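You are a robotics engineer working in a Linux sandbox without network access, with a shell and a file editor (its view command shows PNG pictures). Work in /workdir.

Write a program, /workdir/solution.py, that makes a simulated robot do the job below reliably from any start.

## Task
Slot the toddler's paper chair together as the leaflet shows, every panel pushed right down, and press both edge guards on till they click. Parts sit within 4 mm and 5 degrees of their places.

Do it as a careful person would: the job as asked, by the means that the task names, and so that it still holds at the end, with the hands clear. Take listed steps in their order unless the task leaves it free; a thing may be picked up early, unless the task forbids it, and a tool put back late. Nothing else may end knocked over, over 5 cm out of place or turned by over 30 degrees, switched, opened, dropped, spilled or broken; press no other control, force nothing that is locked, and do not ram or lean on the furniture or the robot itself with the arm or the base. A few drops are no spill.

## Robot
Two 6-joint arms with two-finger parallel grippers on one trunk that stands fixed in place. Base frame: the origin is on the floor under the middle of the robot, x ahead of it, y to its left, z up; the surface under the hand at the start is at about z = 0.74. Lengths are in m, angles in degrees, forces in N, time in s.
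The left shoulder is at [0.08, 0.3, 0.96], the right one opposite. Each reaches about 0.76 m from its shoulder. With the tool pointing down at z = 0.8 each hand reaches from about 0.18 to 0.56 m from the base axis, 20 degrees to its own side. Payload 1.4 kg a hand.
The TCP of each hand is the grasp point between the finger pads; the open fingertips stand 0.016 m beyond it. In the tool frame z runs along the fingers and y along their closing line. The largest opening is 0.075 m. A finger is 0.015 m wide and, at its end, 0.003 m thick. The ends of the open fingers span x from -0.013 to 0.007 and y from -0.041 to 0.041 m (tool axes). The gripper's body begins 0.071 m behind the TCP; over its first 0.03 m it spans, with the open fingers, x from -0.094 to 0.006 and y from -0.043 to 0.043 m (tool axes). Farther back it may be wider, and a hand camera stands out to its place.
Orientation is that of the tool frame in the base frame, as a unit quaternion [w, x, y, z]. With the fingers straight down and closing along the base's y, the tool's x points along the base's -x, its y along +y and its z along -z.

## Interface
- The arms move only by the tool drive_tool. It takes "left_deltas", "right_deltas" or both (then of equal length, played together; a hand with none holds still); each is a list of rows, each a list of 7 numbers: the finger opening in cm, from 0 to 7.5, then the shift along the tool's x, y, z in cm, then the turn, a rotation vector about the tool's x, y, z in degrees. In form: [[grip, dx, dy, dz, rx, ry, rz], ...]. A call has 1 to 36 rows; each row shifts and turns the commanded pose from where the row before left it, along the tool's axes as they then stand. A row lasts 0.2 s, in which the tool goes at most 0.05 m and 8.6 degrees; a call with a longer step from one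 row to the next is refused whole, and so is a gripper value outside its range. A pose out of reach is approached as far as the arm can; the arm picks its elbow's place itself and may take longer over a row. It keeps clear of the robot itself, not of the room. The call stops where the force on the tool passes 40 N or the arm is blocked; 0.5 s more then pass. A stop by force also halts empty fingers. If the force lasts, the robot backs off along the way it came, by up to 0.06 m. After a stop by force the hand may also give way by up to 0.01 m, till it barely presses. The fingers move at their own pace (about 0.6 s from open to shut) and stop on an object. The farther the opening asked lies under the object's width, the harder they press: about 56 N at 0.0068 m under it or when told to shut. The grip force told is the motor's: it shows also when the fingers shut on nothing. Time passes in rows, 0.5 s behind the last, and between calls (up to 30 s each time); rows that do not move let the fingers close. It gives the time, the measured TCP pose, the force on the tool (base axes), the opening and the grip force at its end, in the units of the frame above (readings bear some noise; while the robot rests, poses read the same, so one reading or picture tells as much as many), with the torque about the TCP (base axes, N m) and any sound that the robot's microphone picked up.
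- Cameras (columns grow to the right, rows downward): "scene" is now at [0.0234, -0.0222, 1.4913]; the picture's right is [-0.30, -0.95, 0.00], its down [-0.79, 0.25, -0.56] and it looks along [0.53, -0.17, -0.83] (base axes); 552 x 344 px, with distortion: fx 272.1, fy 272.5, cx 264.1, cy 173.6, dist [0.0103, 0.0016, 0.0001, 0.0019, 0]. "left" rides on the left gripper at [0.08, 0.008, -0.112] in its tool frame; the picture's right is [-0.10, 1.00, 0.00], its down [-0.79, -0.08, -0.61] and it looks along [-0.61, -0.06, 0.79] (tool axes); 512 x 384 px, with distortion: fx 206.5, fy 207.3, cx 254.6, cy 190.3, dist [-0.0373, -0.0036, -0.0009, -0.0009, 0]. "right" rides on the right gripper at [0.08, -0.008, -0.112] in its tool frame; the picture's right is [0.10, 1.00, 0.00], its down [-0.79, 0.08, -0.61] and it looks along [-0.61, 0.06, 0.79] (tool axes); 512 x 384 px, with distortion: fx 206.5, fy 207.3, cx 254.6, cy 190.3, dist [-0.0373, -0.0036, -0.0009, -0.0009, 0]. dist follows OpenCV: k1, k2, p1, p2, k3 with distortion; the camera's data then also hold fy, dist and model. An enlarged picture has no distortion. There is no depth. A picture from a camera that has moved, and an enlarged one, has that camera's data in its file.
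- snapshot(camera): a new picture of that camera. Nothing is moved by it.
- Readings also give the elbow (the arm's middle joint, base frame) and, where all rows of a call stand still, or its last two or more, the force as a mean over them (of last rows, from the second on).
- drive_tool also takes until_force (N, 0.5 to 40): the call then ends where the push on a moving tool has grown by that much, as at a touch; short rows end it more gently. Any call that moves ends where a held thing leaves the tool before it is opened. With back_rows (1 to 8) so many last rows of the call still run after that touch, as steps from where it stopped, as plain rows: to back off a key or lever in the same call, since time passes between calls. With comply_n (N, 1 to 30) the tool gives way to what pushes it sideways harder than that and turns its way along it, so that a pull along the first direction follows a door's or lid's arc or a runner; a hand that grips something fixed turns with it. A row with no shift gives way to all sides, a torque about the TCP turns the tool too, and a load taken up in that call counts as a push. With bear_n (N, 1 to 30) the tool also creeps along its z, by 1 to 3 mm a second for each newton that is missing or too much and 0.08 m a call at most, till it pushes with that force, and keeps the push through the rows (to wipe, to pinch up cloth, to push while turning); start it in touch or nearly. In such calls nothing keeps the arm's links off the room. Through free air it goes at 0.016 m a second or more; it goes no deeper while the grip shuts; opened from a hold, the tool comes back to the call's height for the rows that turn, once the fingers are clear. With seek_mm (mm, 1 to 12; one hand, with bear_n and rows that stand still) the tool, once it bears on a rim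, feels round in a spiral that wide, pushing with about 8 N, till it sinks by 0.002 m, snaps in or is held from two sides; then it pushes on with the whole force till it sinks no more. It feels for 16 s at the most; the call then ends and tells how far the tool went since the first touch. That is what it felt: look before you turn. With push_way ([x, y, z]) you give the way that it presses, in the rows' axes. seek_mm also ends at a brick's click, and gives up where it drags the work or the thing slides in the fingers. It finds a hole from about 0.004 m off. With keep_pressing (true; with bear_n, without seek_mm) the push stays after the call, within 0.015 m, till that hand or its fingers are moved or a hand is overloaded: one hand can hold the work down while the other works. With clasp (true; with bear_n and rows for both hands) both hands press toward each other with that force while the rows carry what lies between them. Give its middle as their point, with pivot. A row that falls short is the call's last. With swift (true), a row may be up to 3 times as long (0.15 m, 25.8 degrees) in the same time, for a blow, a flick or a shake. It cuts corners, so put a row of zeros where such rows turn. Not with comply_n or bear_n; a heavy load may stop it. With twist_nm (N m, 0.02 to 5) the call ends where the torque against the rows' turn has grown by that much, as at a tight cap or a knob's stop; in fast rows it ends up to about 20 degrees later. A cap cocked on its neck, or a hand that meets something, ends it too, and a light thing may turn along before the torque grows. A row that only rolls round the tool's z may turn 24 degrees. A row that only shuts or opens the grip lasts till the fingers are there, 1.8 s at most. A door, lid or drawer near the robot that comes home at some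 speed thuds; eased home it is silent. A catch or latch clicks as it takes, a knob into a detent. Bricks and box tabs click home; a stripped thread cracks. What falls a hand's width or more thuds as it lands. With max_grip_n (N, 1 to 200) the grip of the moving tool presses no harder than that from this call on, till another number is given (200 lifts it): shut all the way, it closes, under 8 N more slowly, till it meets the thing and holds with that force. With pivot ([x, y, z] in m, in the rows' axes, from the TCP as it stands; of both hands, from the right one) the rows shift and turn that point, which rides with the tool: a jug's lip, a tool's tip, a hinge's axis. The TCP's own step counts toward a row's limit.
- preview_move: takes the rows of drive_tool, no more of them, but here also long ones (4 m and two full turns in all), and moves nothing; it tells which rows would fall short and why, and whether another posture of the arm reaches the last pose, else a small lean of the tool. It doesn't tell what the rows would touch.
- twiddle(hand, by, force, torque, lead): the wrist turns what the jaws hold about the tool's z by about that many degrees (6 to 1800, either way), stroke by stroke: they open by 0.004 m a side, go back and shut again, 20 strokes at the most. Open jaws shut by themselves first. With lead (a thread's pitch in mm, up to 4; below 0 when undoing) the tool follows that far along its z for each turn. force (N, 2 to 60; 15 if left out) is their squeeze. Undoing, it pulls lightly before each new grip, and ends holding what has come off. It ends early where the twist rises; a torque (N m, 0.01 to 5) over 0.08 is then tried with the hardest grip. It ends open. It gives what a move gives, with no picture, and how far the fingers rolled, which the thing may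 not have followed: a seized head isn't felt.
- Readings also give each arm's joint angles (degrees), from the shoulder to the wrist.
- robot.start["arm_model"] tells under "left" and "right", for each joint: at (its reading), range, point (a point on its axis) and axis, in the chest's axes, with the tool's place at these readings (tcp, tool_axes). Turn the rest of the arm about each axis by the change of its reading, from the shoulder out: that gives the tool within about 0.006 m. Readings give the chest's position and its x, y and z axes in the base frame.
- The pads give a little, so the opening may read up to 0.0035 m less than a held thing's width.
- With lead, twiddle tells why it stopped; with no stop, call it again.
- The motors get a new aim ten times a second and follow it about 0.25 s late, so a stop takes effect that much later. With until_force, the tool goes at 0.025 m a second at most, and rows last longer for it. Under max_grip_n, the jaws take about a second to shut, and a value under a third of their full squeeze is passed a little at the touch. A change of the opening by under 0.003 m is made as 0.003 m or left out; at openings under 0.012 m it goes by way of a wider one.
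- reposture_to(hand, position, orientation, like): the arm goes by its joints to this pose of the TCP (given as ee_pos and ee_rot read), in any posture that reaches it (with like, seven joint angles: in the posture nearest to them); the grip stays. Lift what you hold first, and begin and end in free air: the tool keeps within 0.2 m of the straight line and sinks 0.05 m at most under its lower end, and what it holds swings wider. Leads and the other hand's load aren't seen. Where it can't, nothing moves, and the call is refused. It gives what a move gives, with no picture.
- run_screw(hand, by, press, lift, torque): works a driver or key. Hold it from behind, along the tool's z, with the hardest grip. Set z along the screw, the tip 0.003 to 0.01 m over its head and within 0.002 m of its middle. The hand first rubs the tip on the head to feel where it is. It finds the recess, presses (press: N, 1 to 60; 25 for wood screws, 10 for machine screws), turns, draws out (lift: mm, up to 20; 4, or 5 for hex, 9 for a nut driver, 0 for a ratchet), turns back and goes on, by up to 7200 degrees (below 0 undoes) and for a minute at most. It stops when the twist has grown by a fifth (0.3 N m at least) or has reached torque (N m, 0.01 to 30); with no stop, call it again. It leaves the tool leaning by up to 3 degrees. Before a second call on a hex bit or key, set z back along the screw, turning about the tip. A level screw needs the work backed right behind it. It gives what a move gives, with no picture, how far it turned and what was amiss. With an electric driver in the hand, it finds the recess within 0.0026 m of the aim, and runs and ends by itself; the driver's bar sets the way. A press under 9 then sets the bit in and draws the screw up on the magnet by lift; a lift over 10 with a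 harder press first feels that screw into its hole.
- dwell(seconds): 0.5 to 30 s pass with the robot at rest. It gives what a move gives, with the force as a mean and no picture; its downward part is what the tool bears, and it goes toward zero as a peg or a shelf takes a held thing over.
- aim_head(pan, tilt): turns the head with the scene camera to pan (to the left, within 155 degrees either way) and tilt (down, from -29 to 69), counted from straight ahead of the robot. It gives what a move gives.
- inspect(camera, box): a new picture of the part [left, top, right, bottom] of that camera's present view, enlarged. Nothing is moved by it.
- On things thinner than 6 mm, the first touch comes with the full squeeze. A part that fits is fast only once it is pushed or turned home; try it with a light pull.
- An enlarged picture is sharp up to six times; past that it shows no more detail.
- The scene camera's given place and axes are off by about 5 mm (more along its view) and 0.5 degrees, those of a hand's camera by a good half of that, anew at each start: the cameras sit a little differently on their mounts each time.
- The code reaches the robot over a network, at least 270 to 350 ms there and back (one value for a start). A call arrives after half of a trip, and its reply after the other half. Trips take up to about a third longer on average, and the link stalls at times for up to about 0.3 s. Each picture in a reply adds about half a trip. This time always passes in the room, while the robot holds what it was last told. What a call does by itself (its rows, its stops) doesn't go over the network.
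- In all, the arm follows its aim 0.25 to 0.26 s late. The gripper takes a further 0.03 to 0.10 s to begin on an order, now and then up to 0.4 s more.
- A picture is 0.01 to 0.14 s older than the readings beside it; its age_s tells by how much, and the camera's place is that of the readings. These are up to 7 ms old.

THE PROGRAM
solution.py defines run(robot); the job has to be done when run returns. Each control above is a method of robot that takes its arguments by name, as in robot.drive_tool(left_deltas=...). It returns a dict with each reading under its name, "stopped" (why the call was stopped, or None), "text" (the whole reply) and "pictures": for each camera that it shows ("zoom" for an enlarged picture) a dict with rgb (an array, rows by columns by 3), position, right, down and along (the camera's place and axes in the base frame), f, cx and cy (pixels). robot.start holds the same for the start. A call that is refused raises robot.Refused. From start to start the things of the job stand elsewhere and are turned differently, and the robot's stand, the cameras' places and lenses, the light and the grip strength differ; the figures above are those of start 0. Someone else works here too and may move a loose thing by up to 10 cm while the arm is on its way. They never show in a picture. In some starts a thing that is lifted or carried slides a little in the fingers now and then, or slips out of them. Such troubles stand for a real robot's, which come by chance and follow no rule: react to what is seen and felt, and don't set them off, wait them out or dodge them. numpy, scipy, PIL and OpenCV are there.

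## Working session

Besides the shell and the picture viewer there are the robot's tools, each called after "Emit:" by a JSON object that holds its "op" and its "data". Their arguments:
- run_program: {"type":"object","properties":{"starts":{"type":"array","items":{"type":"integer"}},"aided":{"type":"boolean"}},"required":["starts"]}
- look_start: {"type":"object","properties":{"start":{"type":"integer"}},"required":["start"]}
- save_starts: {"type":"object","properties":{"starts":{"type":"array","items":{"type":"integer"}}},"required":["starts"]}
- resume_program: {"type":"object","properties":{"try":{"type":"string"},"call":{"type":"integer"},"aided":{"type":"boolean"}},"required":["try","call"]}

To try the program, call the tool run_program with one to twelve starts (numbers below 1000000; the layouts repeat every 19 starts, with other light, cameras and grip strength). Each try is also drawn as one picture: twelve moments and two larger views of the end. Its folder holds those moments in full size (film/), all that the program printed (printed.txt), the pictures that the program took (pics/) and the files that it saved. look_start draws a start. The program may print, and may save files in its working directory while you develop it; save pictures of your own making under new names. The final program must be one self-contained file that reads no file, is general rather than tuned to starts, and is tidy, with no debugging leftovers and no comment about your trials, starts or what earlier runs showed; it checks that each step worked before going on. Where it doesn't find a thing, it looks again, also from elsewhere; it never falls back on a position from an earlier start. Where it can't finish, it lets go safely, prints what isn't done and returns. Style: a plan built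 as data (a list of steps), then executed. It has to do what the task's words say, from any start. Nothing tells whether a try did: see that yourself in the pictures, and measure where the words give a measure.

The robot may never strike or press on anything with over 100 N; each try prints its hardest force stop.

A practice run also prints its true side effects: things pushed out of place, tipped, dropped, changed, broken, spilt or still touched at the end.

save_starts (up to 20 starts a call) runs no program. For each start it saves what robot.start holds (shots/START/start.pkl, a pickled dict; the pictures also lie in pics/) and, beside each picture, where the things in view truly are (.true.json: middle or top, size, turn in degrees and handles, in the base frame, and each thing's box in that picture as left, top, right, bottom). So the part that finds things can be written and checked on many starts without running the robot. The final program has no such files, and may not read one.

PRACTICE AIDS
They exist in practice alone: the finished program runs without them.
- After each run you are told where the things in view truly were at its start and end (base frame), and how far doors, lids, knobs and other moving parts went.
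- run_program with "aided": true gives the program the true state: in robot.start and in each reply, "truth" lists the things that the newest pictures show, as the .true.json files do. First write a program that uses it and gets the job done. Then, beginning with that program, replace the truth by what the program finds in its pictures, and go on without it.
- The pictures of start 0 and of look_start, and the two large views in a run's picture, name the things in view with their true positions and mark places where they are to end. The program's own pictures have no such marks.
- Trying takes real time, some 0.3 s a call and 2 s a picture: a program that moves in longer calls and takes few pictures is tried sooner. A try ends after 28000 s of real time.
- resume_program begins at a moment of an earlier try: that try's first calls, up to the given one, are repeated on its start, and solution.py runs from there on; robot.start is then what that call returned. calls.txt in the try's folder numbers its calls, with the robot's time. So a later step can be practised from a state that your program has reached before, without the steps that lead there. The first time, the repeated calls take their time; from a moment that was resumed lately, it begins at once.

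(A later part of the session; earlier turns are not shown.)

```bash
cd /workdir/dev; cat src/60_cell.py src/70_panels.py
```

```text
# ---------------------------------------------------------------- what stands where

TABLE_TOP = 0.74
HEAD_TILT = 53
ON_TABLE = spread([2, 2, 0.3], [0.05, 0.05, 0.4])
IN_HAND = spread([3, 2, 3], [0.6, 2.5, 0.6])
TABLE = Body("table", Shape([((-300, 1500), (-1500, 1500), (640, 740))]), np.eye(4))
TRUNK = Body("trunk", Shape([((-300, 170), (-450, 450), (640, 862)), ((-300, 10), (-70, 70), (640, 1600)),
                             ((-300, 80), (-110, 110), (1400, 1600))]), np.eye(4))
RACK = [("rear bar", BAR, 0, -119, "brown"), ("front bar", BAR, 0, -85, "brown"),  # panels in the stand's axes
        ("right rib", RIB, 40, -51, "brown"), ("middle rib", RIB, 40, -17, "brown"), ("left rib", RIB, 40, 17, "brown"),
        ("yellow slat", SLAT, 0, 51, "yellow"), ("green slat", SLAT, 0, 85, "green"), ("red slat", SLAT, 0, 119, "red")]


class Cell:
    """The robot and everything on its table."""

    def __init__(self, robot):
        self.robot, self.reading = robot, dict(robot.start)
        self.left, self.right = self.hands = Hand(self, "left"), Hand(self, "right")
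        self.head_fix, self.wide = np.eye(4), None
        self.frame = Body("frame", FRAME, shift(Z * TABLE_TOP))
        self.stand = Body("stand", STAND, shift(Z * TABLE_TOP), "grey")
        self.things = [self.frame, self.stand] + [
            Body(name, shape, self.stand.T @ shift([x * MM, y * MM, PLATE * MM - shape.hull[0, 2]]), colour, self.stand)
            for name, shape, x, y, colour in RACK]
        self.beyond = []

    def call(self, control, **arguments):
        try:
            reply = getattr(self.robot, control)(**arguments)
        except self.robot.Refused as refusal:
            raise Trouble(f"{control} was refused: {refusal}") from None
        self.reading.update(reply)
        for hand in self.hands:
            if hand.load:
                hand.load.T = hand.where() @ hand.hold
        return reply

    def named(self, name):
        return next(body for body in self.things if body.name == name)

    def group(self, body):
        return [body] + [part for part in self.things if part.on is body]

    def other(self, hand):
        return self.right if hand is self.left else self.left

    def fixtures(self, but=None):
        return [TABLE, TRUNK, *self.beyond, *(body for body in self.things if body is not but)]

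    def obstacles(self, hand):
        return self.fixtures(hand.load) + self.other(hand).bodies()

    def make_way(self, hand):
        """Parks the other hand."""
        self.other(hand).park()

    # ------------------------------------------------------------ pictures

    def head_view(self, points=None):
        """The scene camera's picture, enlarged on these points if any are given."""
        if points is None:
            picture = self.call("snapshot", camera="scene")["pictures"]["scene"]
        else:
            picture = self.call("inspect", camera="scene", box=self.wide.box_round(points, 6))["pictures"]["zoom"]
        return View(picture, camera_pose(picture) @ self.head_fix, self.left.bodies() + self.right.bodies())

    def hand_view(self, hand, points=None):
        if points is None:
            picture = self.call("snapshot", camera=hand.side)["pictures"][hand.side]
        else:
            box = hand.camera.box_round(apply(inverse(hand.where()), points), 2.5)
            picture = self.call("inspect", camera=hand.side, box=box)["pictures"]["zoom"]
        covers = hand.bodies()[:1] + self.other(hand).bodies()
        return View(picture, hand.where() @ inverse(hand.read()) @ camera_pose(picture), covers)

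    def observe(self, hand, points, loose=(), detail=None):
        """Corrects the places of a hand, its load and the things around from new pictures, and returns these.

        The scene camera is enlarged on points, the hand's on detail. loose pairs parts with how far they may be off.
        """
        near = [self.hand_view(hand)] + ([] if detail is None else [self.hand_view(hand, detail)])
        views = near + [self.head_view(points)]
        standing = [b for b in self.things if b.on is not hand]
        tool = Body("tool", None, hand.where())
        held = [hand.load] if hand.load else []
        whole = Freedom([tool, *near, *(v.covers[0] for v in near), *held], tool.T,
                        spread(4, 1.2) if hand.offsets.seen else spread(8, 2.5))
        freedoms = [Freedom(self.group(b), b.T, ON_TABLE) for b in standing if not b.on] + [whole]
        search(whole, near, standing, held, 1500 if hand.offsets.seen else 6000)
        singles = [Freedom([part], part.T, sigma) for part, sigma in loose]
        singles += [Freedom([part], tool.T, IN_HAND) for part in held]
        for single in singles:
            search(single, views, single.members, self.things)
        sigmas = refine(freedoms + singles, views, self.things)
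        share, count = agreement(near, standing, self.things)
        if share < 0.5 or count < 30:
            raise Trouble(f"the {hand.side} hand's camera does not show what it should")
        hand.offsets.learn(hand.joints(), tool.T, sigmas[len(freedoms) - 1])
        for holder in self.hands:
            if holder.load:
                holder.hold = inverse(holder.where()) @ holder.load.T
        return views

    # ------------------------------------------------------------ finding things

    def find(self, body, xs, ys, yaws):
        """Finds the frame or the stand, with all that is slotted into it."""
        group = self.group(body)
        for T in sweep(self.wide, group, xs, ys, yaws * DEG):
            motion = T @ inverse(body.T)
            for member in group:
                member.T = motion @ member.T
            view = self.head_view(np.vstack([member.corners() for member in group]))
            freedom = Freedom(group, body.T, spread([6, 6, 0.1], [0.01, 0.01, 1.5]))
            search(freedom, [view], group)
            camera = Freedom([view], view.T, spread([4, 4, 7], 0.4) * (0.1 if self.beyond else 1))
            before = view.T
            refine([freedom, camera], [view], group)
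            if agreement([view], group, group)[0] > 0.55:
                view.T = before
                return view
        raise Trouble(f"the {body.name} is not found")

    def find_furniture(self):
        """Finds frame and stand, and levels the scene camera by them."""
        views = [self.find(self.frame, np.arange(0.28, 0.7, 0.008), np.arange(-0.28, 0.3, 0.008), np.arange(-42, 43, 3))]
        views.append(self.find(self.stand, np.arange(0.26, 0.7, 0.01), self.frame.T[1, 3] + np.arange(0.22, 0.5, 0.006),
                               np.arange(-27, 28, 3)))
        before = views[0].T
        freedoms = [Freedom(self.group(b), b.T, spread([8, 8, 0.1], [0.01, 0.01, 1.5])) for b in (self.frame, self.stand)]
        freedoms.append(Freedom(views, before, spread([4, 4, 7], 0.4) * (0.1 if self.beyond else 1)))
        refine(freedoms, views, self.group(self.frame) + self.group(self.stand), reaches=(7, 6, 5, 4, 3, 2, 2, 2))
        self.head_fix = self.head_fix @ inverse(before) @ views[0].T
        self.wide.T = self.wide.T @ inverse(before) @ views[0].T

    def find_channels(self, count):
        """Finds the channels that still lie to the right of the frame."""
        probe = Body("channel", CHANNEL, shift(Z * (TABLE_TOP + PLATE * MM - CHANNEL.hull[0, 2])))
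        top = np.array(list(itertools.product(np.linspace(-135, 135, 10), (-15, 0, 15), [26.5]))) * MM
        places = sweep(self.wide, [probe], np.arange(0.24, 0.7, 0.008), np.arange(-0.75, self.frame.T[1, 3] - 0.1, 0.005),
                       np.arange(-45, 46, 3) * DEG, self.things, count + 3, top)
        view = self.head_view(np.vstack([apply(T, CHANNEL.corners) for T in places[:count]]))
        found = []
        for T in places:
            channel = Body("channel", CHANNEL, T)
            freedom = Freedom([channel], T @ shift(Z * CHANNEL.hull[1, 2]), spread([6, 5, 2], [5, 0.4, 2]))
            search(freedom, [view], [channel], self.things + found, 900)
            refine([freedom], [view], [channel], self.things + found)
            apart = clearance(apply(channel.T, CHANNEL.inside)[None], np.zeros(48), found)[0] > 0
            if len(found) < count and apart and agreement([view], [channel], self.things + found)[0] > 0.6:
                found.append(channel)
        if len(found) < count:
            raise Trouble("a channel is not found")
        self.things += found

    def survey(self):
        """With both arms parked: finds everything that is not in a hand."""
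        self.wide = self.head_view()
        self.things = [b for b in self.things if b.on or b in (self.frame, self.stand)]
        self.find_furniture()
        missing = len(CHANNEL_X) - sum(b.shape is CHANNEL for b in self.things)
        if missing:
            self.find_channels(missing)
        if not self.beyond:
            self.beyond = self.unknown_ground()

    def unknown_ground(self):
        """Boxes that keep the arms from whatever else stands behind the channels or left of the stand."""
        back = max(b.corners()[:, 0].max() for b in self.things if b.shape is CHANNEL) / MM + 30
        side, left = (f(b.corners()[:, 1]) / MM for f, b in ((np.min, self.frame), (np.max, self.stand)))
        return [Body("beyond", Shape([box]), np.eye(4)) for box in (((back, 1200), (-900, side - 30), (740, 1010)),
                                                                  ((100, 1200), (left + 50, 1200), (740, 870)))]

    def begin(self):
        """Raises both hands, swings them out of the scene camera's way and looks at the table."""
        rows = {}
        for hand in self.hands:
            raised = hand.arm.solve(shift(Z * 0.12) @ hand.command)[0][0]
            rows[hand.side + "_deltas"] = hand.rows(hand.paced([hand.aim(), raised, PARKED]))
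        length = max(map(len, rows.values()))
        self.call("drive_tool", **{k: r + [[r[-1][0], 0, 0, 0, 0, 0, 0]] * (length - len(r)) for k, r in rows.items()})
        self.call("aim_head", pan=0, tilt=HEAD_TILT)
        self.survey()


# ---------------------------------------------------------------- slotting parts in from above

HALF_TURN = pose(Z * np.pi)
PANEL_SPREAD = spread([3, 1, 0.5], [1.5, 0.3, 0.4])
SEATED_SPREAD = spread([1.5, 1.5, 4], [1.5, 1.5, 0.4])


class Kind:
    """How a kind of part is taken from above and slotted in (mm)."""

    def __init__(self, side, width, opening, depth, spots, stroke, release=0, grip=200, loose=PANEL_SPREAD):
        self.side, self.spots, self.grip, self.loose = side, spots, grip, loose
        self.width, self.opening, self.depth, self.stroke, self.release = (v * MM for v in (width, opening, depth, stroke, release))


KINDS = {BAR: Kind("left", 6, 26, 8, (-90, -30, 30, 90), 90),
         RIB: Kind("left", 6, 26, 8, (-75, -25, 25, 75), 70),
         SLAT: Kind("left", 6, 26, 6, range(-120, 121, 15), 45),
         CHANNEL: Kind("right", 48, 66, -3, range(-105, 106, 15), 47, 15, 30, spread([4, 3, 1.5], [3, 0.4, 1.5]))}


def raised(T, height):
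    return shift(Z * height) @ T


def top_grips(shape):
    """Candidate tool poses on a part's top edge, and what each costs."""
    kind = KINDS[shape]
    options = list(itertools.product(kind.spots, range(-35, 61, 5), (0, 180)))
    grips = np.array([top_grip([0, 0, 0], tilt * DEG, spin * DEG) for _, tilt, spin in options])
    grips[:, :3, 3] = [(spot * MM, 0, shape.hull[1, 2] - kind.depth) for spot, *_ in options]
    balls = hand_balls(kind.width)
    balls = balls[balls[:, 2] < -0.07]
    free = clearance(carried(grips, balls), balls[:, 3], [Body("part", shape, np.eye(4))]) > 4 * MM
    return grips[free], np.array([abs(spot) / 40 + abs(tilt) / 25 for spot, tilt, _ in options])[free]


def plan_top_grip(cell, part, place, frame=None):
    """The best grip for taking a part and slotting it in: its ease, the tool's pose on the part, the part's place."""
    kind = KINDS[part.shape]
    hand = getattr(cell, kind.side)
    obstacles, (grips, costs) = cell.fixtures(part), top_grips(part.shape)
    taking = hand.ease((part.T @ grips, kind.opening, obstacles), (raised(part.T @ grips, 0.1), kind.opening, []))
    grips, costs, taking = grips[taking > -3], costs[taking > -3], taking[taking > -3]
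    best = [(-99, -99, None, None)]
    for way in (place, place @ HALF_TURN) if len(grips) else ():
        poses = cell.frame.T @ way @ grips
        ease = np.minimum(taking, hand.ease((raised(poses, kind.release), kind.width + 0.012, obstacles),
                                            (raised(poses, kind.stroke + 0.015), kind.width, obstacles)))
        k = (ease - costs * (ease > 4) * 0.7 - 4 * (ease <= 4)).argmax()
        best.append((ease[k] - 0.7 * costs[k], ease[k], grips[k], way))
    return max(best, key=lambda option: option[0])[1:]


def get_bearings(cell, hand, over):
    """Before a hand's first job: looks down on things from high above, to learn how far its readings are off."""
    if not hand.offsets.seen:
        middle = over.T[:3, 3]
        hand.travel(top_grip([min(middle[0], 0.46), middle[1], 0.97], 0))
        cell.observe(hand, over.corners())


def close_in(cell, hand, goal, points, loose=(), within=3 * MM, detail=lambda: None):
    """Looks and corrects till the tool truly stands at the pose that goal() gives."""
    for _ in range(4):
        views = cell.observe(hand, points(), loose, detail())
        for part in [part for part, _ in loose] + ([hand.load] if hand.load else []):
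            share, count = agreement(views, [part], cell.things)
            if share < 0.5 or count < 8:
                raise Trouble(f"the {part.name} is not where it was")
        off = np.linalg.norm(twist(hand.where(), goal()) * [1, 1, 1, 0.14, 0.14, 0.14])
        if off > within:
            hand.straight(goal())
        hand.settle(goal(), within / 3)
        if off < 2 * within:
            return
    raise Trouble(f"the {hand.side} hand does not come to rest in its place")


def take_from_above(cell, part, grip):
    kind = KINDS[part.shape]
    hand = getattr(cell, kind.side)
    hand.travel(raised(part.T @ grip, 0.055), kind.opening)
    close_in(cell, hand, lambda: raised(part.T @ grip, 0.04), part.corners, [(part, kind.loose)], 6 * MM)
    if hand.straight(part.T @ grip, until_force=14):
        hand.straight(raised(hand.where(), 0.04))
        raise Trouble(f"the fingers met something on their way down to the {part.name}")
    hand.settle(part.T @ grip, 2 * MM)
    hold = inverse(hand.where()) @ part.T
    if abs(hand.grip(0, max_grip_n=kind.grip) - kind.width + MM) > 3 * MM:
        hand.grip(kind.opening)
        hand.straight(raised(hand.where(), 0.04))
        raise Trouble(f"the fingers did not close on the {part.name}")
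    hand.take(part, centred(hold))
    hand.straight(raised(hand.where(), 0.1), 0.15)


def centred(hold):
    """A part's pose in the tool once the fingers have squared it between them."""
    across = hold[:3, abs(hold[1, :3]).argmax()]
    hold = pose(np.cross(across, Y * np.sign(across[1]))) @ hold
    return shift(-Y * hold[1, 3]) @ hold


def let_go(hand, on, by=0.012):
    part = hand.load
    hand.load, part.on = None, on
    hand.grip(min(0.075, hand.tells("opening") + by))


def slot_in(cell, part, place):
    """Takes a cross bar, rib or channel and lowers it into its slots."""
    kind = KINDS[part.shape]
    hand = getattr(cell, kind.side)
    cell.make_way(hand)
    get_bearings(cell, hand, part.on or part)
    ease, grip, way = plan_top_grip(cell, part, place)
    if ease < 0:
        raise Trouble(f"the {part.name} cannot be reached")
    take_from_above(cell, part, grip)

    def above(height):
        return raised(cell.frame.T @ way @ inverse(hand.hold), height)

    hand.travel(above(kind.stroke + 0.03))
    close_in(cell, hand, lambda: above(kind.stroke + 0.008), lambda: around(cell, part))
    stopped = hand.straight(above(kind.release - 0.004 * (not kind.release)), until_force=15)
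    print("   lowered", stopped, (twist(cell.frame.T @ way, part.T) * [1e3, 1e3, 1e3, 57, 57, 57]).round(1), hand.tells("contact_force"))
    let_go(hand, cell.frame)
    hand.straight(raised(hand.where(), 0.05))
    part.T = cell.frame.T @ way
    cell.observe(hand, around(cell, part), [(part, SEATED_SPREAD)])
    print("   seated", (twist(cell.frame.T @ way, part.T) * [1e3, 1e3, 1e3, 57, 57, 57]).round(1))


def around(cell, part):
    """Points that the scene camera should take in to show a part and the chair under it."""
    seat = list(itertools.product((-0.148, 0.148), (-0.125, 0.125), [SEAT * MM - 0.04]))
    return np.vstack([part.corners(), apply(cell.frame.T, seat)])


def in_chair(x, y, z, turn=0):
    return pose(Z * turn * DEG, np.array([x, y, z]) * MM)
```

```bash
cd /workdir/dev; cat src/75_slats.py src/80_guards.py; cat x2.py devwrap.py build.py
```

```text
# ---------------------------------------------------------------- back slats

SLAT_WIDTH = 0.052
SLAT_RELEASE = 0.019
PITCHES = [0, 10, 20]


def backed(T, distance):
    return T @ shift(-Z * distance)


def plan_edge_grip(cell, slat, place, stroke):
    """The right hand's grip across the slat's long edges, from the front: its ease and the tool's pose on the slat."""
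    options = list(itertools.product(range(-30, 31, 15), range(-30, 31, 10), PITCHES))
    grips = np.array([pose(Z * swing * DEG, X * spot * MM) @ pose(-X * (90 + pitch) * DEG) @ pose(Z * np.pi, -Z * 0.006 * (1 - pitch / 20))
                      for spot, swing, pitch in options])
    costs = np.array([abs(spot) / 15 + abs(swing) / 8 + pitch / 4 for spot, swing, pitch in options])
    poses, obstacles = cell.frame.T @ place @ grips, cell.fixtures(slat)
    ease = cell.right.ease((raised(poses, SLAT_RELEASE), SLAT_WIDTH + 0.006, obstacles),
                           (backed(raised(poses, SLAT_RELEASE), 0.03), SLAT_WIDTH + 0.006, obstacles),
                           (raised(poses, stroke + 0.02), SLAT_WIDTH, obstacles))
    k = (ease - 0.5 * costs).argmax()
    return ease[k], grips[k]


def plan_hand_over(cell, slat, second):
    """The left hand's grip on a slat, and a pose in the air at which the right hand can take it with its own grip."""
    obstacles, (grips, costs) = cell.fixtures(slat), top_grips(SLAT)
    taking = cell.left.ease((slat.T @ grips, KINDS[SLAT].opening, obstacles), (raised(slat.T @ grips, 0.1), 0.006, []))
    balls, taker = hand_balls(KINDS[SLAT].opening), [Body("hand", shape, backed(second, gap))
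                                                    for shape in (hand_shape(0.075), CAMERA_BOOM) for gap in (0, 0.06)]
    taking = np.minimum(taking, clearance(carried(grips, balls), balls[:, 3], taker) / MM - 25)
    usable = taking > min(8, taking.max() - 2)
    grips, costs = grips[usable], costs[usable]
    places = np.array([pose(Z * yaw * DEG, [x, y, z]) for x, y, z, yaw in itertools.product(
        np.arange(0.3, 0.55, 0.04), np.arange(-0.12, 0.2, 0.06), (1.0, 1.06, 1.12), range(-90, 1, 15))])
    receiving = np.minimum(clearance(carried(places, SLAT.balls), SLAT.balls[:, 3], obstacles) / MM - 20, cell.right.ease(
        (places @ second, 0.075, obstacles), (backed(places @ second, 0.06), 0.075, obstacles)))
    places, receiving = places[receiving > 5], receiving[receiving > 5]
    giving = np.minimum(*(cell.left.offsets.reading(raised(places[:, None] @ grips, up).reshape(-1, 4, 4))[1] for up in (0, 0.04)))
    merit = np.minimum(giving.reshape(len(places), -1), receiving[:, None]) - 0.5 * costs
    merit -= 15 * np.linalg.norm(places[:, :3, 3] - apply(cell.frame.T, [-0.06, 0, 0.28]), axis=1)[:, None]
    for p, g in zip(*np.unravel_index(np.argsort(-merit.ravel())[:400], merit.shape)):
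        T = (places[p] @ grips[g])[None]
        giver = cell.left.bodies(cell.left.offsets.reading(T)[0][0])
        q = cell.right.offsets.reading(places[p] @ second)[0]
        if cell.right.room(q, giver, hand_balls(0.075))[0] > 0.025 and cell.left.ease((T, 0.026, obstacles))[0] > 8:
            return grips[g], places[p]
    raise Trouble(f"no place is found for handing the {slat.name} over")


def hand_over(cell, slat, second):
    """Takes a slat out of the stand by its faces and passes it to the right hand."""
    left, right = cell.hands
    cell.make_way(left)
    get_bearings(cell, left, cell.stand)
    first, meeting = plan_hand_over(cell, slat, second)
    take_from_above(cell, slat, first)
    left.travel(meeting @ inverse(left.hold))
    cell.observe(left, slat.corners())
    right.travel(backed(slat.T @ second, 0.06), 0.075)
    close_in(cell, right, lambda: backed(slat.T @ second, 0.04), slat.corners, [(slat, spread(2, 0.8))], 5 * MM)
    if right.straight(slat.T @ second, until_force=12):
        right.straight(backed(right.where(), 0.04))
        raise Trouble(f"the right hand met something on its way to the {slat.name}")
    right.settle(slat.T @ second)
    hold = inverse(right.where()) @ slat.T
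    if abs(right.grip(0, max_grip_n=30) - SLAT_WIDTH + MM) > 3 * MM:
        right.grip(0.075)
        right.straight(backed(right.where(), 0.04))
        raise Trouble(f"the right hand did not close on the {slat.name}")
    let_go(left, None, 0.02)
    right.take(slat, shift(-Y * hold[1, 3]) @ hold)
    left.straight(raised(left.where(), 0.045))
    left.park()


def slot_slat(cell, slat, place):
    """Lowers a back slat into its slots, held by its edges."""
    hand = cell.right
    step_top = max(box[1, 2] for box in FRAME.boxes if abs(box[1, 0] - place[0, 3] + 4 * MM) < MM)
    stroke = step_top + SLAT_WIDTH / 2 - place[2, 3]
    ease, grip = plan_edge_grip(cell, slat, place, stroke)
    print("   edge grip", round(ease, 1), grip[:3, 3].round(3), grip[:3, 2].round(2), grip[:3, 0].round(1))
    if ease < 0:
        raise Trouble(f"the place of the {slat.name} cannot be reached")
    hand_over(cell, slat, grip)

    def above(height):
        return raised(cell.frame.T @ place @ inverse(hand.hold), height)

    cell.observe(hand, slat.corners())
    hand.travel(above(stroke + 0.025))
    close_in(cell, hand, lambda: above(stroke + 0.007), lambda: around(cell, slat))
    stopped = hand.straight(above(SLAT_RELEASE), until_force=10)
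    print("   lowered", stopped, (twist(cell.frame.T @ place, slat.T) * [1e3, 1e3, 1e3, 57, 57, 57]).round(1), hand.tells("contact_force"))
    cell.observe(hand, around(cell, slat))
    let_go(hand, cell.frame, 0.007)
    hand.straight(backed(hand.where(), 0.035), 0.03)
    slat.T = cell.frame.T @ place
    cell.observe(hand, around(cell, slat), [(slat, SEATED_SPREAD)])
    print("   seated", (twist(cell.frame.T @ place, slat.T) * [1e3, 1e3, 1e3, 57, 57, 57]).round(1))


# ---------------------------------------------------------------- edge guards

SEAT_TOP = 160.0
RESTS = [pose(X * roll * DEG, Z * height * MM) for roll, height in ((0, 8.5), (90, 6.5), (-90, 6.5), (180, 8.5))]
LYING_SPREAD = spread(2.5, 3)
FINGER_OUTLINE = np.array([(x, 0, z) for z, front, back, _ in FINGER[:4] for x in (front, back)]) * MM


def floor_under(cell, view, pixel):
    """The height of seat, stand or table, whichever a small thing at this pixel lies on."""
    for body, height, half in ((cell.frame, SEAT_TOP, (0.135, 0.15)), (cell.stand, PLATE, STAND.hull[1, :2])):
        floor = TABLE_TOP + height * MM
        local = apply(inverse(body.T), view.on_level(pixel, floor + 0.008)[0])
        seated = body is cell.stand or any(part.shape is CHANNEL for part in cell.group(body))
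        if seated and (abs(local[:2]) < half).all():
            return floor
    return TABLE_TOP


def green_spots(cell, view):
    """The pixels of each green patch that no known thing accounts for, largest first."""
    mask = (view.colour_map("green") > 0.4).astype(np.uint8)
    for body in cell.things:
        if body.colour == "green":
            outline = cv2.convexHull(view.project(body.corners()).astype(np.int32))
            cv2.fillConvexPoly(mask, outline, 0)
            cv2.polylines(mask, [outline], True, 0, 5)
    count, labels = cv2.connectedComponents(cv2.morphologyEx(mask, cv2.MORPH_OPEN, np.ones((2, 2), np.uint8)))
    spots = [np.argwhere(labels == k)[:, ::-1] for k in range(1, count)]
    return sorted((s for s in spots if 60 < len(s) * (850 / view.f) ** 2 < 2500), key=len, reverse=True)


def fit_guard(cell, view, pixels):
    """The guard, on any of its faces, that best explains a green patch."""
    floor = floor_under(cell, view, pixels.mean(0))
    points = view.on_level(pixels, floor + 0.008)[:, :2]
    along = np.linalg.eigh(np.cov(points.T))[1][:, 1]
    fits = []
    for rest, swing in itertools.product(RESTS, (-15, 0, 15)):
        spot = pose(Z * (np.arctan2(along[1], along[0]) + swing * DEG), [*points.mean(0), floor])
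        guard = Body("guard", GUARD, spot @ rest, "green")
        freedom = Freedom([guard], spot, spread([2, 2, 0.1], [0.05, 0.05, 7]))
        search(freedom, [view], [guard], cell.things, 500)
        refine([freedom], [view], [guard], cell.things, (3, 2, 2))
        fits.append((agreement([view], [guard], cell.things)[0] * view.colour_at("green", apply(guard.T, GUARD.inside)).mean(), guard))
    return max(fits, key=lambda fit: fit[0])


def find_guards(cell):
    """Finds the guards that lie loose, first at the stand's front, then farther round."""
    cell.things = [b for b in cell.things if b.on or b.shape is not GUARD]
    for body, x, half in ((cell.stand, -0.1, 0.13), (cell.frame, 0, 0.25), (cell.stand, 0, 0.28)):
        square = apply(body.T, list(itertools.product((x - half, x + half), (-half, half), [0])))
        view = cell.head_view(square)
        for pixels in green_spots(cell, view)[:4]:
            close = cell.head_view(view.on_level(pixels, TABLE_TOP))
            for spot in green_spots(cell, close)[:2]:
                merit, guard = fit_guard(cell, close, spot)
                print("   guard", round(merit, 2), guard.T[:3, 3].round(3), round(heading(guard.T) / DEG), guard.T[2, :3].round(1))
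                if merit > 0.4:
                    cell.things.append(guard)
            if sum(b.shape is GUARD for b in cell.things) >= 2:
                return
    raise Trouble("a guard is not found")


def guard_grips():
    """Tool poses on a guard by its sides or ends, the openings that they need, and what each costs."""
    options = list(itertools.product((0, 180, 90, -90), range(-90, 91, 10)))
    grips = np.array([backed(top_grip([0, 0, 0], tilt * DEG, spin * DEG), 0.011) for spin, tilt in options])
    return grips, np.array([0.013 if spin in (0, 180) else 0.036 for spin, _ in options])


def clear_of(floor, poses, gap=1.5 * MM):
    """Tool poses raised where the fingers would come closer to a floor than gap."""
    poses = np.array(poses).reshape(-1, 4, 4)
    poses[:, 2, 3] += (floor + gap - carried(poses, FINGER_OUTLINE)[..., 2].min(1)).clip(0, 0.008)
    return poses


def bottom_of(T):
    return apply(T, GUARD.corners)[:, 2].min()


def plan_guard_move(cell, guard, place):
    """The next move on the easiest way of a guard to its post: hand, grip, width, and where to set it down.

    It may have to be stood on the seat and taken anew, to turn it over or to reach the post.
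    """
    grips, widths = guard_grips()
    spots = [(x, y) for x in (-115, -60) for y in (-90, -30, 30, 90)]
    rests = [guard.T, *(cell.frame.T @ place @ way for way in (np.eye(4), HALF_TURN))]
    rests += [cell.frame.T @ in_chair(x, y, SEAT_TOP, yaw) @ rest
              for (x, y), yaw, rest in itertools.product(spots, range(0, 360, 20), RESTS[:3]) if x < -100 or yaw % 60 == 0]
    poses = np.array([clear_of(bottom_of(T), T @ grips) for T in rests])
    obstacles, costs = cell.fixtures(guard), np.full((2, len(rests), len(grips)), np.inf)
    for (h, hand), width in itertools.product(enumerate(cell.hands), set(widths)):
        some = poses[:, widths == width].reshape(-1, 4, 4)
        ease = hand.ease((raised(some, 0.035), width + 0.024, []), (some, width + 0.024, obstacles)).reshape(len(rests), -1)
        costs[h][:, widths == width] = np.where(ease > 2, 6 / ease.clip(2, 9) + (width > 0.02) * 0.2, np.inf)
    to_go = np.full(len(rests), np.inf)
    to_go[1:3] = 0
    for _ in range(3):
        onward = costs + to_go[:, None]
        whole = costs + onward.min(1, keepdims=True) + 1
        to_go[3:] = whole.min((0, 2))[3:]
    if not np.isfinite(whole[:, 0].min()):
        raise Trouble("no way is found to bring a guard to its post")
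    h, g = np.unravel_index(whole[:, 0].argmin(), (2, len(grips)))
    rest = onward[h, :, g].argmin()
    return cell.hands[h], grips[g], widths[g], inverse(cell.frame.T) @ rests[rest], whole[:, 0].min()


def near(body, reach=0.03):
    return body.T[:3, 3] + reach * np.array(list(itertools.product((-1, 1), repeat=3)))


def take_guard(cell, hand, guard, grip, width):
    def at_guard(height=0.0):
        return raised(clear_of(bottom_of(guard.T), raised(guard.T @ grip, -0.002))[0], height)

    hand.travel(at_guard(0.04), width + 0.024)
    close_in(cell, hand, lambda: at_guard(0.028), lambda: near(guard, 0.08), [(guard, LYING_SPREAD)], 4 * MM, lambda: near(guard))
    hand.straight(at_guard(), until_force=12)
    hand.settle(at_guard())
    hold = inverse(hand.where()) @ guard.T
    if abs(hand.grip(0, max_grip_n=200) - width + MM) > 3 * MM:
        hand.grip(width + 0.024)
        hand.straight(raised(hand.where(), 0.04))
        raise Trouble("the fingers did not close on the guard")
    hand.take(guard, centred(hold))
    hand.straight(raised(hand.where(), 0.04))


def set_guard_down(cell, hand, guard, rest):
    def at_rest(height=0.0):
        return raised(clear_of(bottom_of(cell.frame.T @ rest), cell.frame.T @ rest @ inverse(hand.hold))[0], height)

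    hand.travel(at_rest(0.035))
    close_in(cell, hand, lambda: at_rest(0.02), lambda: near(guard, 0.08), (), 6 * MM, lambda: near(guard))
    hand.straight(at_rest(-0.002), until_force=8)
    let_go(hand, None, 0.02)
    hand.straight(raised(hand.where(), 0.035))
    guard.T = cell.frame.T @ rest
    cell.observe(hand, near(guard, 0.08), [(guard, LYING_SPREAD)], near(guard))


def click_guard_on(cell, hand, guard, place):
    def above(height):
        return raised(cell.frame.T @ place @ inverse(hand.hold), height)

    hand.travel(above(0.04))
    close_in(cell, hand, lambda: above(0.02), lambda: near(guard, 0.08), (), 1.5 * MM, lambda: near(guard))
    for force in (6, 10, 15):
        stopped = hand.straight(raised(hand.where(), -0.035), until_force=force)
        print("   pressed", stopped, (twist(cell.frame.T @ place, guard.T) * [1e3, 1e3, 1e3, 57, 57, 57]).round(1), hand.tells("contact_force"), "click" in cell.reading["text"])
        cell.observe(hand, near(guard, 0.08), (), near(guard))
        print("     seen", (twist(cell.frame.T @ place, guard.T) * [1e3, 1e3, 1e3, 57, 57, 57]).round(1))
    let_go(hand, cell.frame, 0.02)
    hand.straight(raised(hand.where(), 0.03))


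def put_guard_on(cell, guard, place):
    for _ in range(5):
        hand, grip, width, rest, cost = plan_guard_move(cell, guard, place)
        print("   move", hand.side, width, grip[:3, 2].round(2), rest[:3, 3].round(3), round(heading(rest) / DEG), rest[2, :3].round(), round(cost, 1))
        cell.make_way(hand)
        get_bearings(cell, hand, cell.frame)
        take_guard(cell, hand, guard, grip, width)
        if rest[2, 3] > 0.3:
            return click_guard_on(cell, hand, guard, rest)
        set_guard_down(cell, hand, guard, rest)
    raise Trouble("the guard does not get to its post")


def run(robot):
    cell=_cell(robot); lay=_layout(robot)
    try:
        cell.begin(); _check(cell,'begin')
        print('frame',cell.frame.T[:3,3].round(4),round(heading(cell.frame.T)/DEG,1),'fix',_tw(twist(np.eye(4),cell.head_fix)))
        chans=sorted([b for b in cell.things if b.shape is CHANNEL],key=lambda b:-b.T[1,3])
        plan=[(cell.named(n),in_chair(x,0,109,90)) for n,x in(('rear bar',BAR_X[1]),('front bar',BAR_X[0]))]
        plan+=[(cell.named(n),in_chair(-33.5,y,119)) for n,y in zip(('right rib','middle rib','left rib'),RIB_Y)]
        plan+=[(b,in_chair(x,0,133.5,90)) for b,x in zip(chans,CHANNEL_X[::-1])]
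        find_guards(cell)
        if lay in (8,11):
            for k,(part,place) in enumerate(plan):
                print(part.name); slot_in(cell,part,place); _check(cell,str(k))
        if lay in (6,14):
            PITCHES[:]=[20] if lay==6 else [0]
            for n,x,f in list(zip(('green','yellow','red'),SLAT_X,SLAT_FOOT))[:2]:
                print(n); slot_slat(cell,cell.named(n+' slat'),in_chair(x,0,f+10,-90)); _check(cell,n)
        if lay in (8,11):
            put_guard_on(cell,min([b for b in cell.things if b.shape is GUARD],key=lambda b:b.T[1,3]),in_chair(131.5,-120,338.5))
        for h in cell.hands: h.park()
    except Exception: print(_tb.format_exc()[-400:])
    _rel(cell)

# ================================================================ DEV ONLY
import pickle as _pk, time as _tm, base64 as _b64, traceback as _tb, sys as _sys, types as _ty, io as _io
_SH = dict(FRAME=FRAME, BAR=BAR, RIB=RIB, SLAT=SLAT, CHANNEL=CHANNEL, GUARD=GUARD, STAND=STAND, CAMERA_BOOM=CAMERA_BOOM)
_CL = {k: v for k, v in list(globals().items()) if isinstance(v, type) and v.__module__ == Body.__module__}
class _P(_pk.Pickler):
    def persistent_id(s, o):
        if isinstance(o, Shape):
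            for k, v in _SH.items():
                if o is v: return 'S' + k
        if isinstance(o, type) and _CL.get(o.__name__) is o: return 'C' + o.__name__
        if isinstance(o, _Rob): return 'R'
    def reducer_override(s, o):
        if type(o) is View:
            d = {k: v for k, v in o.__dict__.items() if k not in ('maps', 'tones', 'rgb')}
            return _blank, (), dict(d, png=cv2.imencode('.png', o.rgb)[1].tobytes())
        return NotImplemented
def _blank(): return View.__new__(View)
def _set(s, d):
    s.__dict__.update(d); s.rgb = cv2.imdecode(np.frombuffer(s.__dict__.pop('png'), 'u1'), 1); s.maps = {}
    s.tones = cv2.GaussianBlur(np.log(s.rgb.astype(np.float32) + 12), (0, 0), 0.8)
View.__setstate__ = _set
_P.persistent_id0 = _P.persistent_id
_P.persistent_id = lambda s, o: 'B' if o is _blank else _P.persistent_id0(s, o)
def _dumps(o):
    f = _io.BytesIO(); _P(f, 4).dump(o); return f.getvalue()
def _loads(b, rob=None):
    u = _pk.Unpickler(_io.BytesIO(b))
    u.persistent_load = lambda k: _blank if k == 'B' else rob if k == 'R' else _SH[k[1:]] if k[0] == 'S' else _CL[k[1:]]
    return u.load()
class _Rob:
    def __init__(s, robot):
        s.robot, s.start, s.Refused, s.n, s.truth, s.log = robot, robot.start, robot.Refused, 0, robot.start.get('truth'), open('log.pkl', 'ab')
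        s.notes = open('notes.txt', 'a')
    def __getattr__(s, name):
        def f(**k):
            s.n += 1
            r = getattr(s.robot, name)(**k)
            if r.get('pictures') and r.get('truth'): s.truth = r['truth']
            c = _DEV.get('cell')
            _pk.dump((s.n, name, k, {a: b for a, b in r.items() if a != 'pictures'}, c and [h.command for h in c.hands]), s.log); s.log.flush()
            if r.get('stopped') or 'sound' in r.get('text', '').lower() or 'now the measured' in r.get('text', ''):
                _note('call', s.n, name, [l[:200] for l in r['text'].split('\n') if not l.startswith(('left', 'right', 'chest', 'head', 'clock'))])
            return r
        return f
_DEV = {}
def _note(*a):
    r = _DEV['rob']; r.notes.write(' '.join(map(str, a)) + '\n'); r.notes.flush()
def _tw(v): return ' '.join('%.1f' % x for x in v * [1e3, 1e3, 1e3, 57.3, 57.3, 57.3])
_observe0 = Cell.observe
def _observe(s, hand, *a, **k):
    T0, H0, F0 = hand.where(), hand.hold, s.frame.T
    taken = []
    for m in ('hand_view', 'head_view'):
        def g(*a, m=m, **k):
            v = getattr(Cell, m)(s, *a, **k); taken.append(v)
            if m == 'head_view':
                keep = {x: s.__dict__.pop(x) for x in ('hand_view', 'head_view', 'wide')}; rd = s.reading; s.reading = _lite(rd)
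                open('obs%03d.pkl' % s.robot.n, 'wb').write(_dumps((s, hand, taken, obs_args)))
                s.__dict__.update(keep); s.reading = rd
            return v
        setattr(s, m, g)
    obs_args = (a, k)
    try:
        return _observe0(s, hand, *a, **k)
    finally:
        del s.hand_view, s.head_view
        st = [b for b in s.things if b.on is not hand]
        ag = lambda v, b: '%.2f/%d' % agreement(v, b, s.things)
        fo = [hand.load] if hand.load else [p for p, _ in (a[1] if len(a) > 1 else k.get('loose', ()))]
        _note('obs', s.robot.n, hand.side[0], 'hand', _tw(twist(T0, hand.where())), '| hold', _tw(twist(inverse(H0), inverse(hand.hold))) if hand.load else '',
              '| all', ag(taken[:-1], st), ag(taken[-1:], st), 'part', ag(taken[:-1], fo), ag(taken[-1:], fo), '| fr', _tw(twist(F0, s.frame.T))[:9])
Cell.observe = _observe
def _lite(r): return {k: v for k, v in r.items() if k != 'pictures'}
def _check(cell, tag):
    rd = cell.reading; cell.reading = _lite(rd)
    open('ck_%s.pkl' % tag, 'wb').write(_dumps(cell)); cell.reading = rd
    _note('== checkpoint', tag, 'call', cell.robot.n, 'clock', rd.get('clock'), _tm.strftime('%H:%M:%S'))
def _cell(robot):
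    rob = _DEV['rob'] = _Rob(robot)
    if _CK:
        cell = _loads(_b64.b64decode(_CK), rob); cell.reading.update(robot.start); rob.n = _CKN
    else:
        cell = Cell(rob)
    _DEV['cell'] = cell
    return cell
def _rel(cell):
    """truth of the parts in chair axes"""
    cell.head_view(); T = cell.robot.truth
    if not T: return
    f = [t for t in T if 'frame' in t['name']][0]; F = inverse(pose(Z * (f['yaw'] + 90) * DEG, [*f['centre'][:2], .74]))
    for t in T:
        p = apply(F, t['centre']) * 1e3
        if abs(p[1]) < 150 and p[2] > 60 and t is not f: print('   T', t['name'][-6:], p.round().astype(int), (t['yaw'] - f['yaw']) % 180, t['tilt'], end=';')
    print()
def _layout(robot):
    f = [t for t in robot.start['truth'] if 'frame' in t['name']][0]['centre']
    L = [(.41,-.103),(.572,-.097),(.413,-.021),(.374,.083),(.441,-.021),(.481,.047),(.471,.028),(.448,-.05),(.421,.05),(.566,-.082),(.428,-.059),(.492,-.004),(.414,.015),(.48,.081),(.496,.012),(.475,-.088),(.493,.143),(.444,.027),(.431,.017)]
    return int(np.linalg.norm(np.array(L) - f[:2], axis=1).argmin())
_CK, _CKN = None, 0
"""build.py [experiment.py] [runfolder tag]: writes /workdir/solution.py; 'final' = no dev code"""
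import sys,glob,base64,re
src=''.join(open(f).read() for f in sorted(glob.glob('/workdir/dev/src/[1-9]*.py')))
a=sys.argv[1:]
if a[0]!='final':
    src+=open('/workdir/dev/devwrap.py').read()
    if len(a)>1:
        d='/workdir/runs/'+a[1]; n=re.findall(r'== checkpoint %s call (\d+)'%a[2],open(d+'/notes.txt').read())[-1]
        src+="_CK, _CKN = %r, %s\n"%(base64.b64encode(open(d+'/ck_%s.pkl'%a[2],'rb').read()),n); print('resume at call',n)
    src+=open('/workdir/dev/'+a[0]).read()
open('/workdir/solution.py','w').write(src.rstrip()+'\n')
```

```bash
cd /workdir/dev; cat dv.py t3.py sim.py t6.py ed.py mont.py; ls ../runs ../shots; ls ../runs/010_start8 | head -30
```

```text
import glob,pickle,sys,time,json,os
import numpy as np,cv2
np.set_printoptions(precision=3,suppress=True,linewidth=170)
for f in sorted(glob.glob('/workdir/dev/src/[1-9]*.py')): exec(compile(open(f).read(),f,'exec'))
from mont import mont
def load(n): return pickle.load(open('/workdir/runs/'+n+'.pkl','rb'))
def camT(p): return pose(Rotation.from_matrix(np.array([p['right'],p['down'],p['along']]).T).as_matrix(),p['position'])
def draw(view,bodies,others=(),s=2,gain=1.3,reach=3):
    im=cv2.resize(np.clip(view.rgb[...,::-1]*gain,0,255).astype('u1'),None,fx=s,fy=s,interpolation=cv2.INTER_CUBIC)
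    for b in bodies:
        i=seen_edges(view,b,[*bodies,*others])
        if not len(i): continue
        _,_,off,w=edge_offsets(view,b,i,reach)
        A=view.project(apply(b.T,(b.shape.middle-.6*b.shape.half)[i])); B=view.project(apply(b.T,(b.shape.middle+.6*b.shape.half)[i]))
        for a,c,o,k in zip(A,B,off,w):
            cv2.line(im,tuple((((a+.5)*s-.5)*16).astype(int).tolist()),tuple((((c+.5)*s-.5)*16).astype(int).tolist()),(0,255,0) if abs(o)<1.1 and k>.25 else (0,0,255),1,cv2.LINE_AA,4)
    return im
def tpose(t,dyaw=0,z=None):
    c=list(t['centre']); c[2]=c[2] if z is None else z
    return pose([0,0,(t['yaw']+dyaw)*DEG],c)

exec(compile(open('/workdir/dev/devwrap.py').read(),'devwrap','exec'))
Cell.observe=_observe0
loads=_loads; tw=_tw
def obs(run,n):
    """cell, hand, views, (args, kwargs) as they were before that fit"""
    return _loads(open('/workdir/runs/%s/obs%03d.pkl'%(run,n),'rb').read())
def refit(run,n):
    cell,hand,views,(a,k)=obs(run,n); it=iter(views); cell.hand_view=cell.head_view=lambda *a,**k:next(it)
    T0=hand.where()
    try: cell.observe(hand,*a,**k)
    except Trouble as t: print(t)
    print(run,n,tw(twist(T0,hand.where())),[np.round(agreement([v],[b for b in cell.things if b.on is not hand],cell.things),2) for v in views])
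    return cell,hand,views
def logs(run):
    f=open('/workdir/runs/%s/log.pkl'%run,'rb'); o=[]
    while True:
        try: o.append(pickle.load(f))
        except EOFError: return o
from dv import *
ims=[]
for a in sys.argv[2:]:
    r,n=a.split(':'); t0=time.process_time(); cell,hand,views=refit(r,int(n)); print(round(time.process_time()-t0,1))
    ims+=[draw(v,cell.things,s=float(sys.argv[1])) for v in views]
mont(ims,2 if float(sys.argv[1])>1.1 else 4)
"""kinematic mock, no vision"""
from dv import *
import dv
class Mock:
    class Refused(Exception): pass
    def __init__(s,n):
        s.start=pickle.load(open(f'/workdir/shots/{n}/start.pkl','rb')); s.n=n
        s.truth=json.load(open(f'/workdir/shots/{n}/pics/000_scene.true.json'))['things']
        s.r=dict(s.start,text='',stopped=None); s.clock=0; s.calls=0; s.width=lambda h:0
        s.T={h:pose(Rotation.from_quat([*s.r[h+'_ee_rot'][1:],s.r[h+'_ee_rot'][0]]).as_matrix(),s.r[h+'_ee_pos']) for h in('left','right')}
    def drive_tool(s,left_deltas=(),right_deltas=(),**k):
        s.r=dict(s.r); s.clock+=.85+.2*max(len(left_deltas),len(right_deltas)); s.calls+=1
        for h,rows in(('left',left_deltas),('right',right_deltas)):
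            assert len(rows)<=36
            for r in rows:
                assert np.linalg.norm(r[1:4])<=5 and np.linalg.norm(r[4:])<=8.6 and 0<=r[0]<=7.5,r
                if 'until_force' in k: s.clock+=max(0,np.linalg.norm(r[1:4])/2.5-.2)
                s.T[h]=s.T[h]@pose(np.radians(r[4:]),np.array(r[1:4])/100); s.r[h+'_opening']=r[0]/100 or s.width(h)
            q=Rotation.from_matrix(s.T[h][:3,:3]).as_quat(); s.r[h+'_ee_pos']=s.T[h][:3,3].copy(); s.r[h+'_ee_rot']=[q[3],*q[:3]]
        return s.r
    def __getattr__(s,n): return lambda **k:s.r
def survey(c):
    if c.beyond: return
    g=lambda n:[t for t in c.robot.truth if n in t['name']]
    c.frame.T=tpose(g('frame')[0],90,.74); b=dict(min(g('bar'),key=lambda t:t['centre'][1])); b['yaw']=(b['yaw']+90)%180-90
    M=tpose(b,0,.74)@shift([0,.119,0])@inverse(c.stand.T)
    for m in c.group(c.stand): m.T=M@m.T
    for t in g('channel'):
        t=dict(t); t['yaw']=(t['yaw']+90)%180-90; c.things.append(Body('channel',CHANNEL,tpose(t)@pose(X*t['tilt']*DEG*(-1 if t['centre'][1]>c.frame.T[1,3]-.3 else 1))))
    for t in g('guard'): c.things.append(Body('guard',GUARD,tpose(t,90)@pose(X*t['tilt']*DEG*np.random.default_rng(int(t['yaw'])+200).choice([-1,1])),'green'))
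    c.beyond=c.unknown_ground()
def observe(c,hand,*a,**k):
    c.robot.clock+=1.5
    hand.offsets.learn(hand.joints(),hand.read(),spread(1,.2)); return []
def patch():
    Cell.survey=survey; Cell.observe=observe; dv.agreement=lambda *a:(1,100)
def new(n):
    patch(); m=Mock(n); c=Cell(m)
    def width(h):
        T=m.T[h]; o=[b for b in c.things if b.shape not in(FRAME,STAND)]
        b=min(o,key=lambda b:clearance(T[None,None,:3,3],np.zeros(1),[b])[0]); y=abs(inverse(b.T)[:3,:3]@T[:3,1])
        return np.ptp(b.shape.hull,axis=0)[y.argmax()]-.001
    m.width=width; c.begin(); return c
def prefill(cell,slats=0):
    chans=sorted([b for b in cell.things if b.shape is CHANNEL],key=lambda b:-b.T[1,3])
    plan=[(cell.named(n),in_chair(x,0,109,90)) for n,x in(('rear bar',BAR_X[1]),('front bar',BAR_X[0]))]
    plan+=[(cell.named(n),in_chair(-33.5,y,119)) for n,y in zip(('right rib','middle rib','left rib'),RIB_Y)]
    plan+=[(b,in_chair(x,0,133.5,90)) for b,x in zip(chans,CHANNEL_X[::-1])]
    plan+=[(cell.named(n+' slat'),in_chair(x,0,f+10,-90)) for n,x,f in zip(('green','yellow','red'),SLAT_X,SLAT_FOOT)][:slats]
    for p,T in plan: p.T=cell.frame.T@T; p.on=cell.frame
def why(hand,T,opening,obs):
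    q,room=hand.offsets.reading(T); P,j=hand.offsets.true(q); balls=hand_balls(opening); balls[balls[:,2]>-.03,3]-=.008
    links,radii=hand.arm.link_balls(j); rid=carried(P,balls)
    own=np.linalg.norm(rid[:,::3,None]-links[:,None,:7],axis=3)-balls[::3,3,None]-radii[:7]
    o=[(b.name,k,round(c*1e3)) for b in obs for k,c in (('h',clearance(rid,balls[:,3],[b])[0]),('l',clearance(links,radii,[b])[0])) if c<.015]
    print('q',(q[0]/DEG).round(),'room',room.round(),'own',round(own.min()*1e3+10),np.unravel_index(own.argmin(),own.shape)[1:],o)
from sim import *
dv.find_guards=lambda c:None; dv._check=lambda *a:None; dv._rel=lambda c:None
n=int(sys.argv[1]); dv._cell=lambda r:new(n); dv._layout=lambda r:n%19
exec(open(sys.argv[2]).read(),dv.__dict__); dv.run(None)
def sub(f,*pairs):
    f='/workdir/dev/'+f; s=open(f).read()
    for a,b in zip(pairs[::2],pairs[1::2]):
        assert a in s,(f,a); s=s.replace(a,b)
    open(f,'w').write(s)
import sys,cv2,numpy as np
def mont(files,cols,scale=1.0,out='/workdir/pics/m.png'):
    ims=[cv2.imread(f) if isinstance(f,str) else f for f in files]
    ims=[cv2.resize(i,None,fx=scale,fy=scale,interpolation=cv2.INTER_CUBIC if scale>1 else cv2.INTER_AREA) for i in ims]
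    h=max(i.shape[0] for i in ims); w=max(i.shape[1] for i in ims); rows=-(-len(ims)//cols)
    W=np.zeros((rows*h,cols*w,3),np.uint8)
    for k,i in enumerate(ims): W[k//cols*h:k//cols*h+i.shape[0],k%cols*w:k%cols*w+i.shape[1]]=i
    cv2.imwrite(out,W)
if __name__=='__main__': mont(sys.argv[3:],int(sys.argv[1]),float(sys.argv[2]))
../runs:
002_start1
003_start8
004_start8
005_start8
006_start8
007_start8
008_start1
008_start16
008_start4
008_start5
008_start9
009_start11
009_start12
009_start3
009_start8
010_start11
010_start14
010_start6
010_start8

../shots:
0
1
10
11
12
13
14
15
16
17
18
2
3
4
5
6
7
8
9
calls.txt
ck_0.pkl
ck_1.pkl
ck_2.pkl
ck_3.pkl
ck_4.pkl
ck_begin.pkl
film
film.png
log.pkl
notes.txt
obs011.pkl
obs014.pkl
obs017.pkl
obs026.pkl
obs031.pkl
obs037.pkl
obs040.pkl
obs043.pkl
obs050.pkl
obs053.pkl
obs060.pkl
obs063.pkl
obs067.pkl
obs073.pkl
obs077.pkl
obs083.pkl
obs086.pkl
obs090.pkl
obs096.pkl
```

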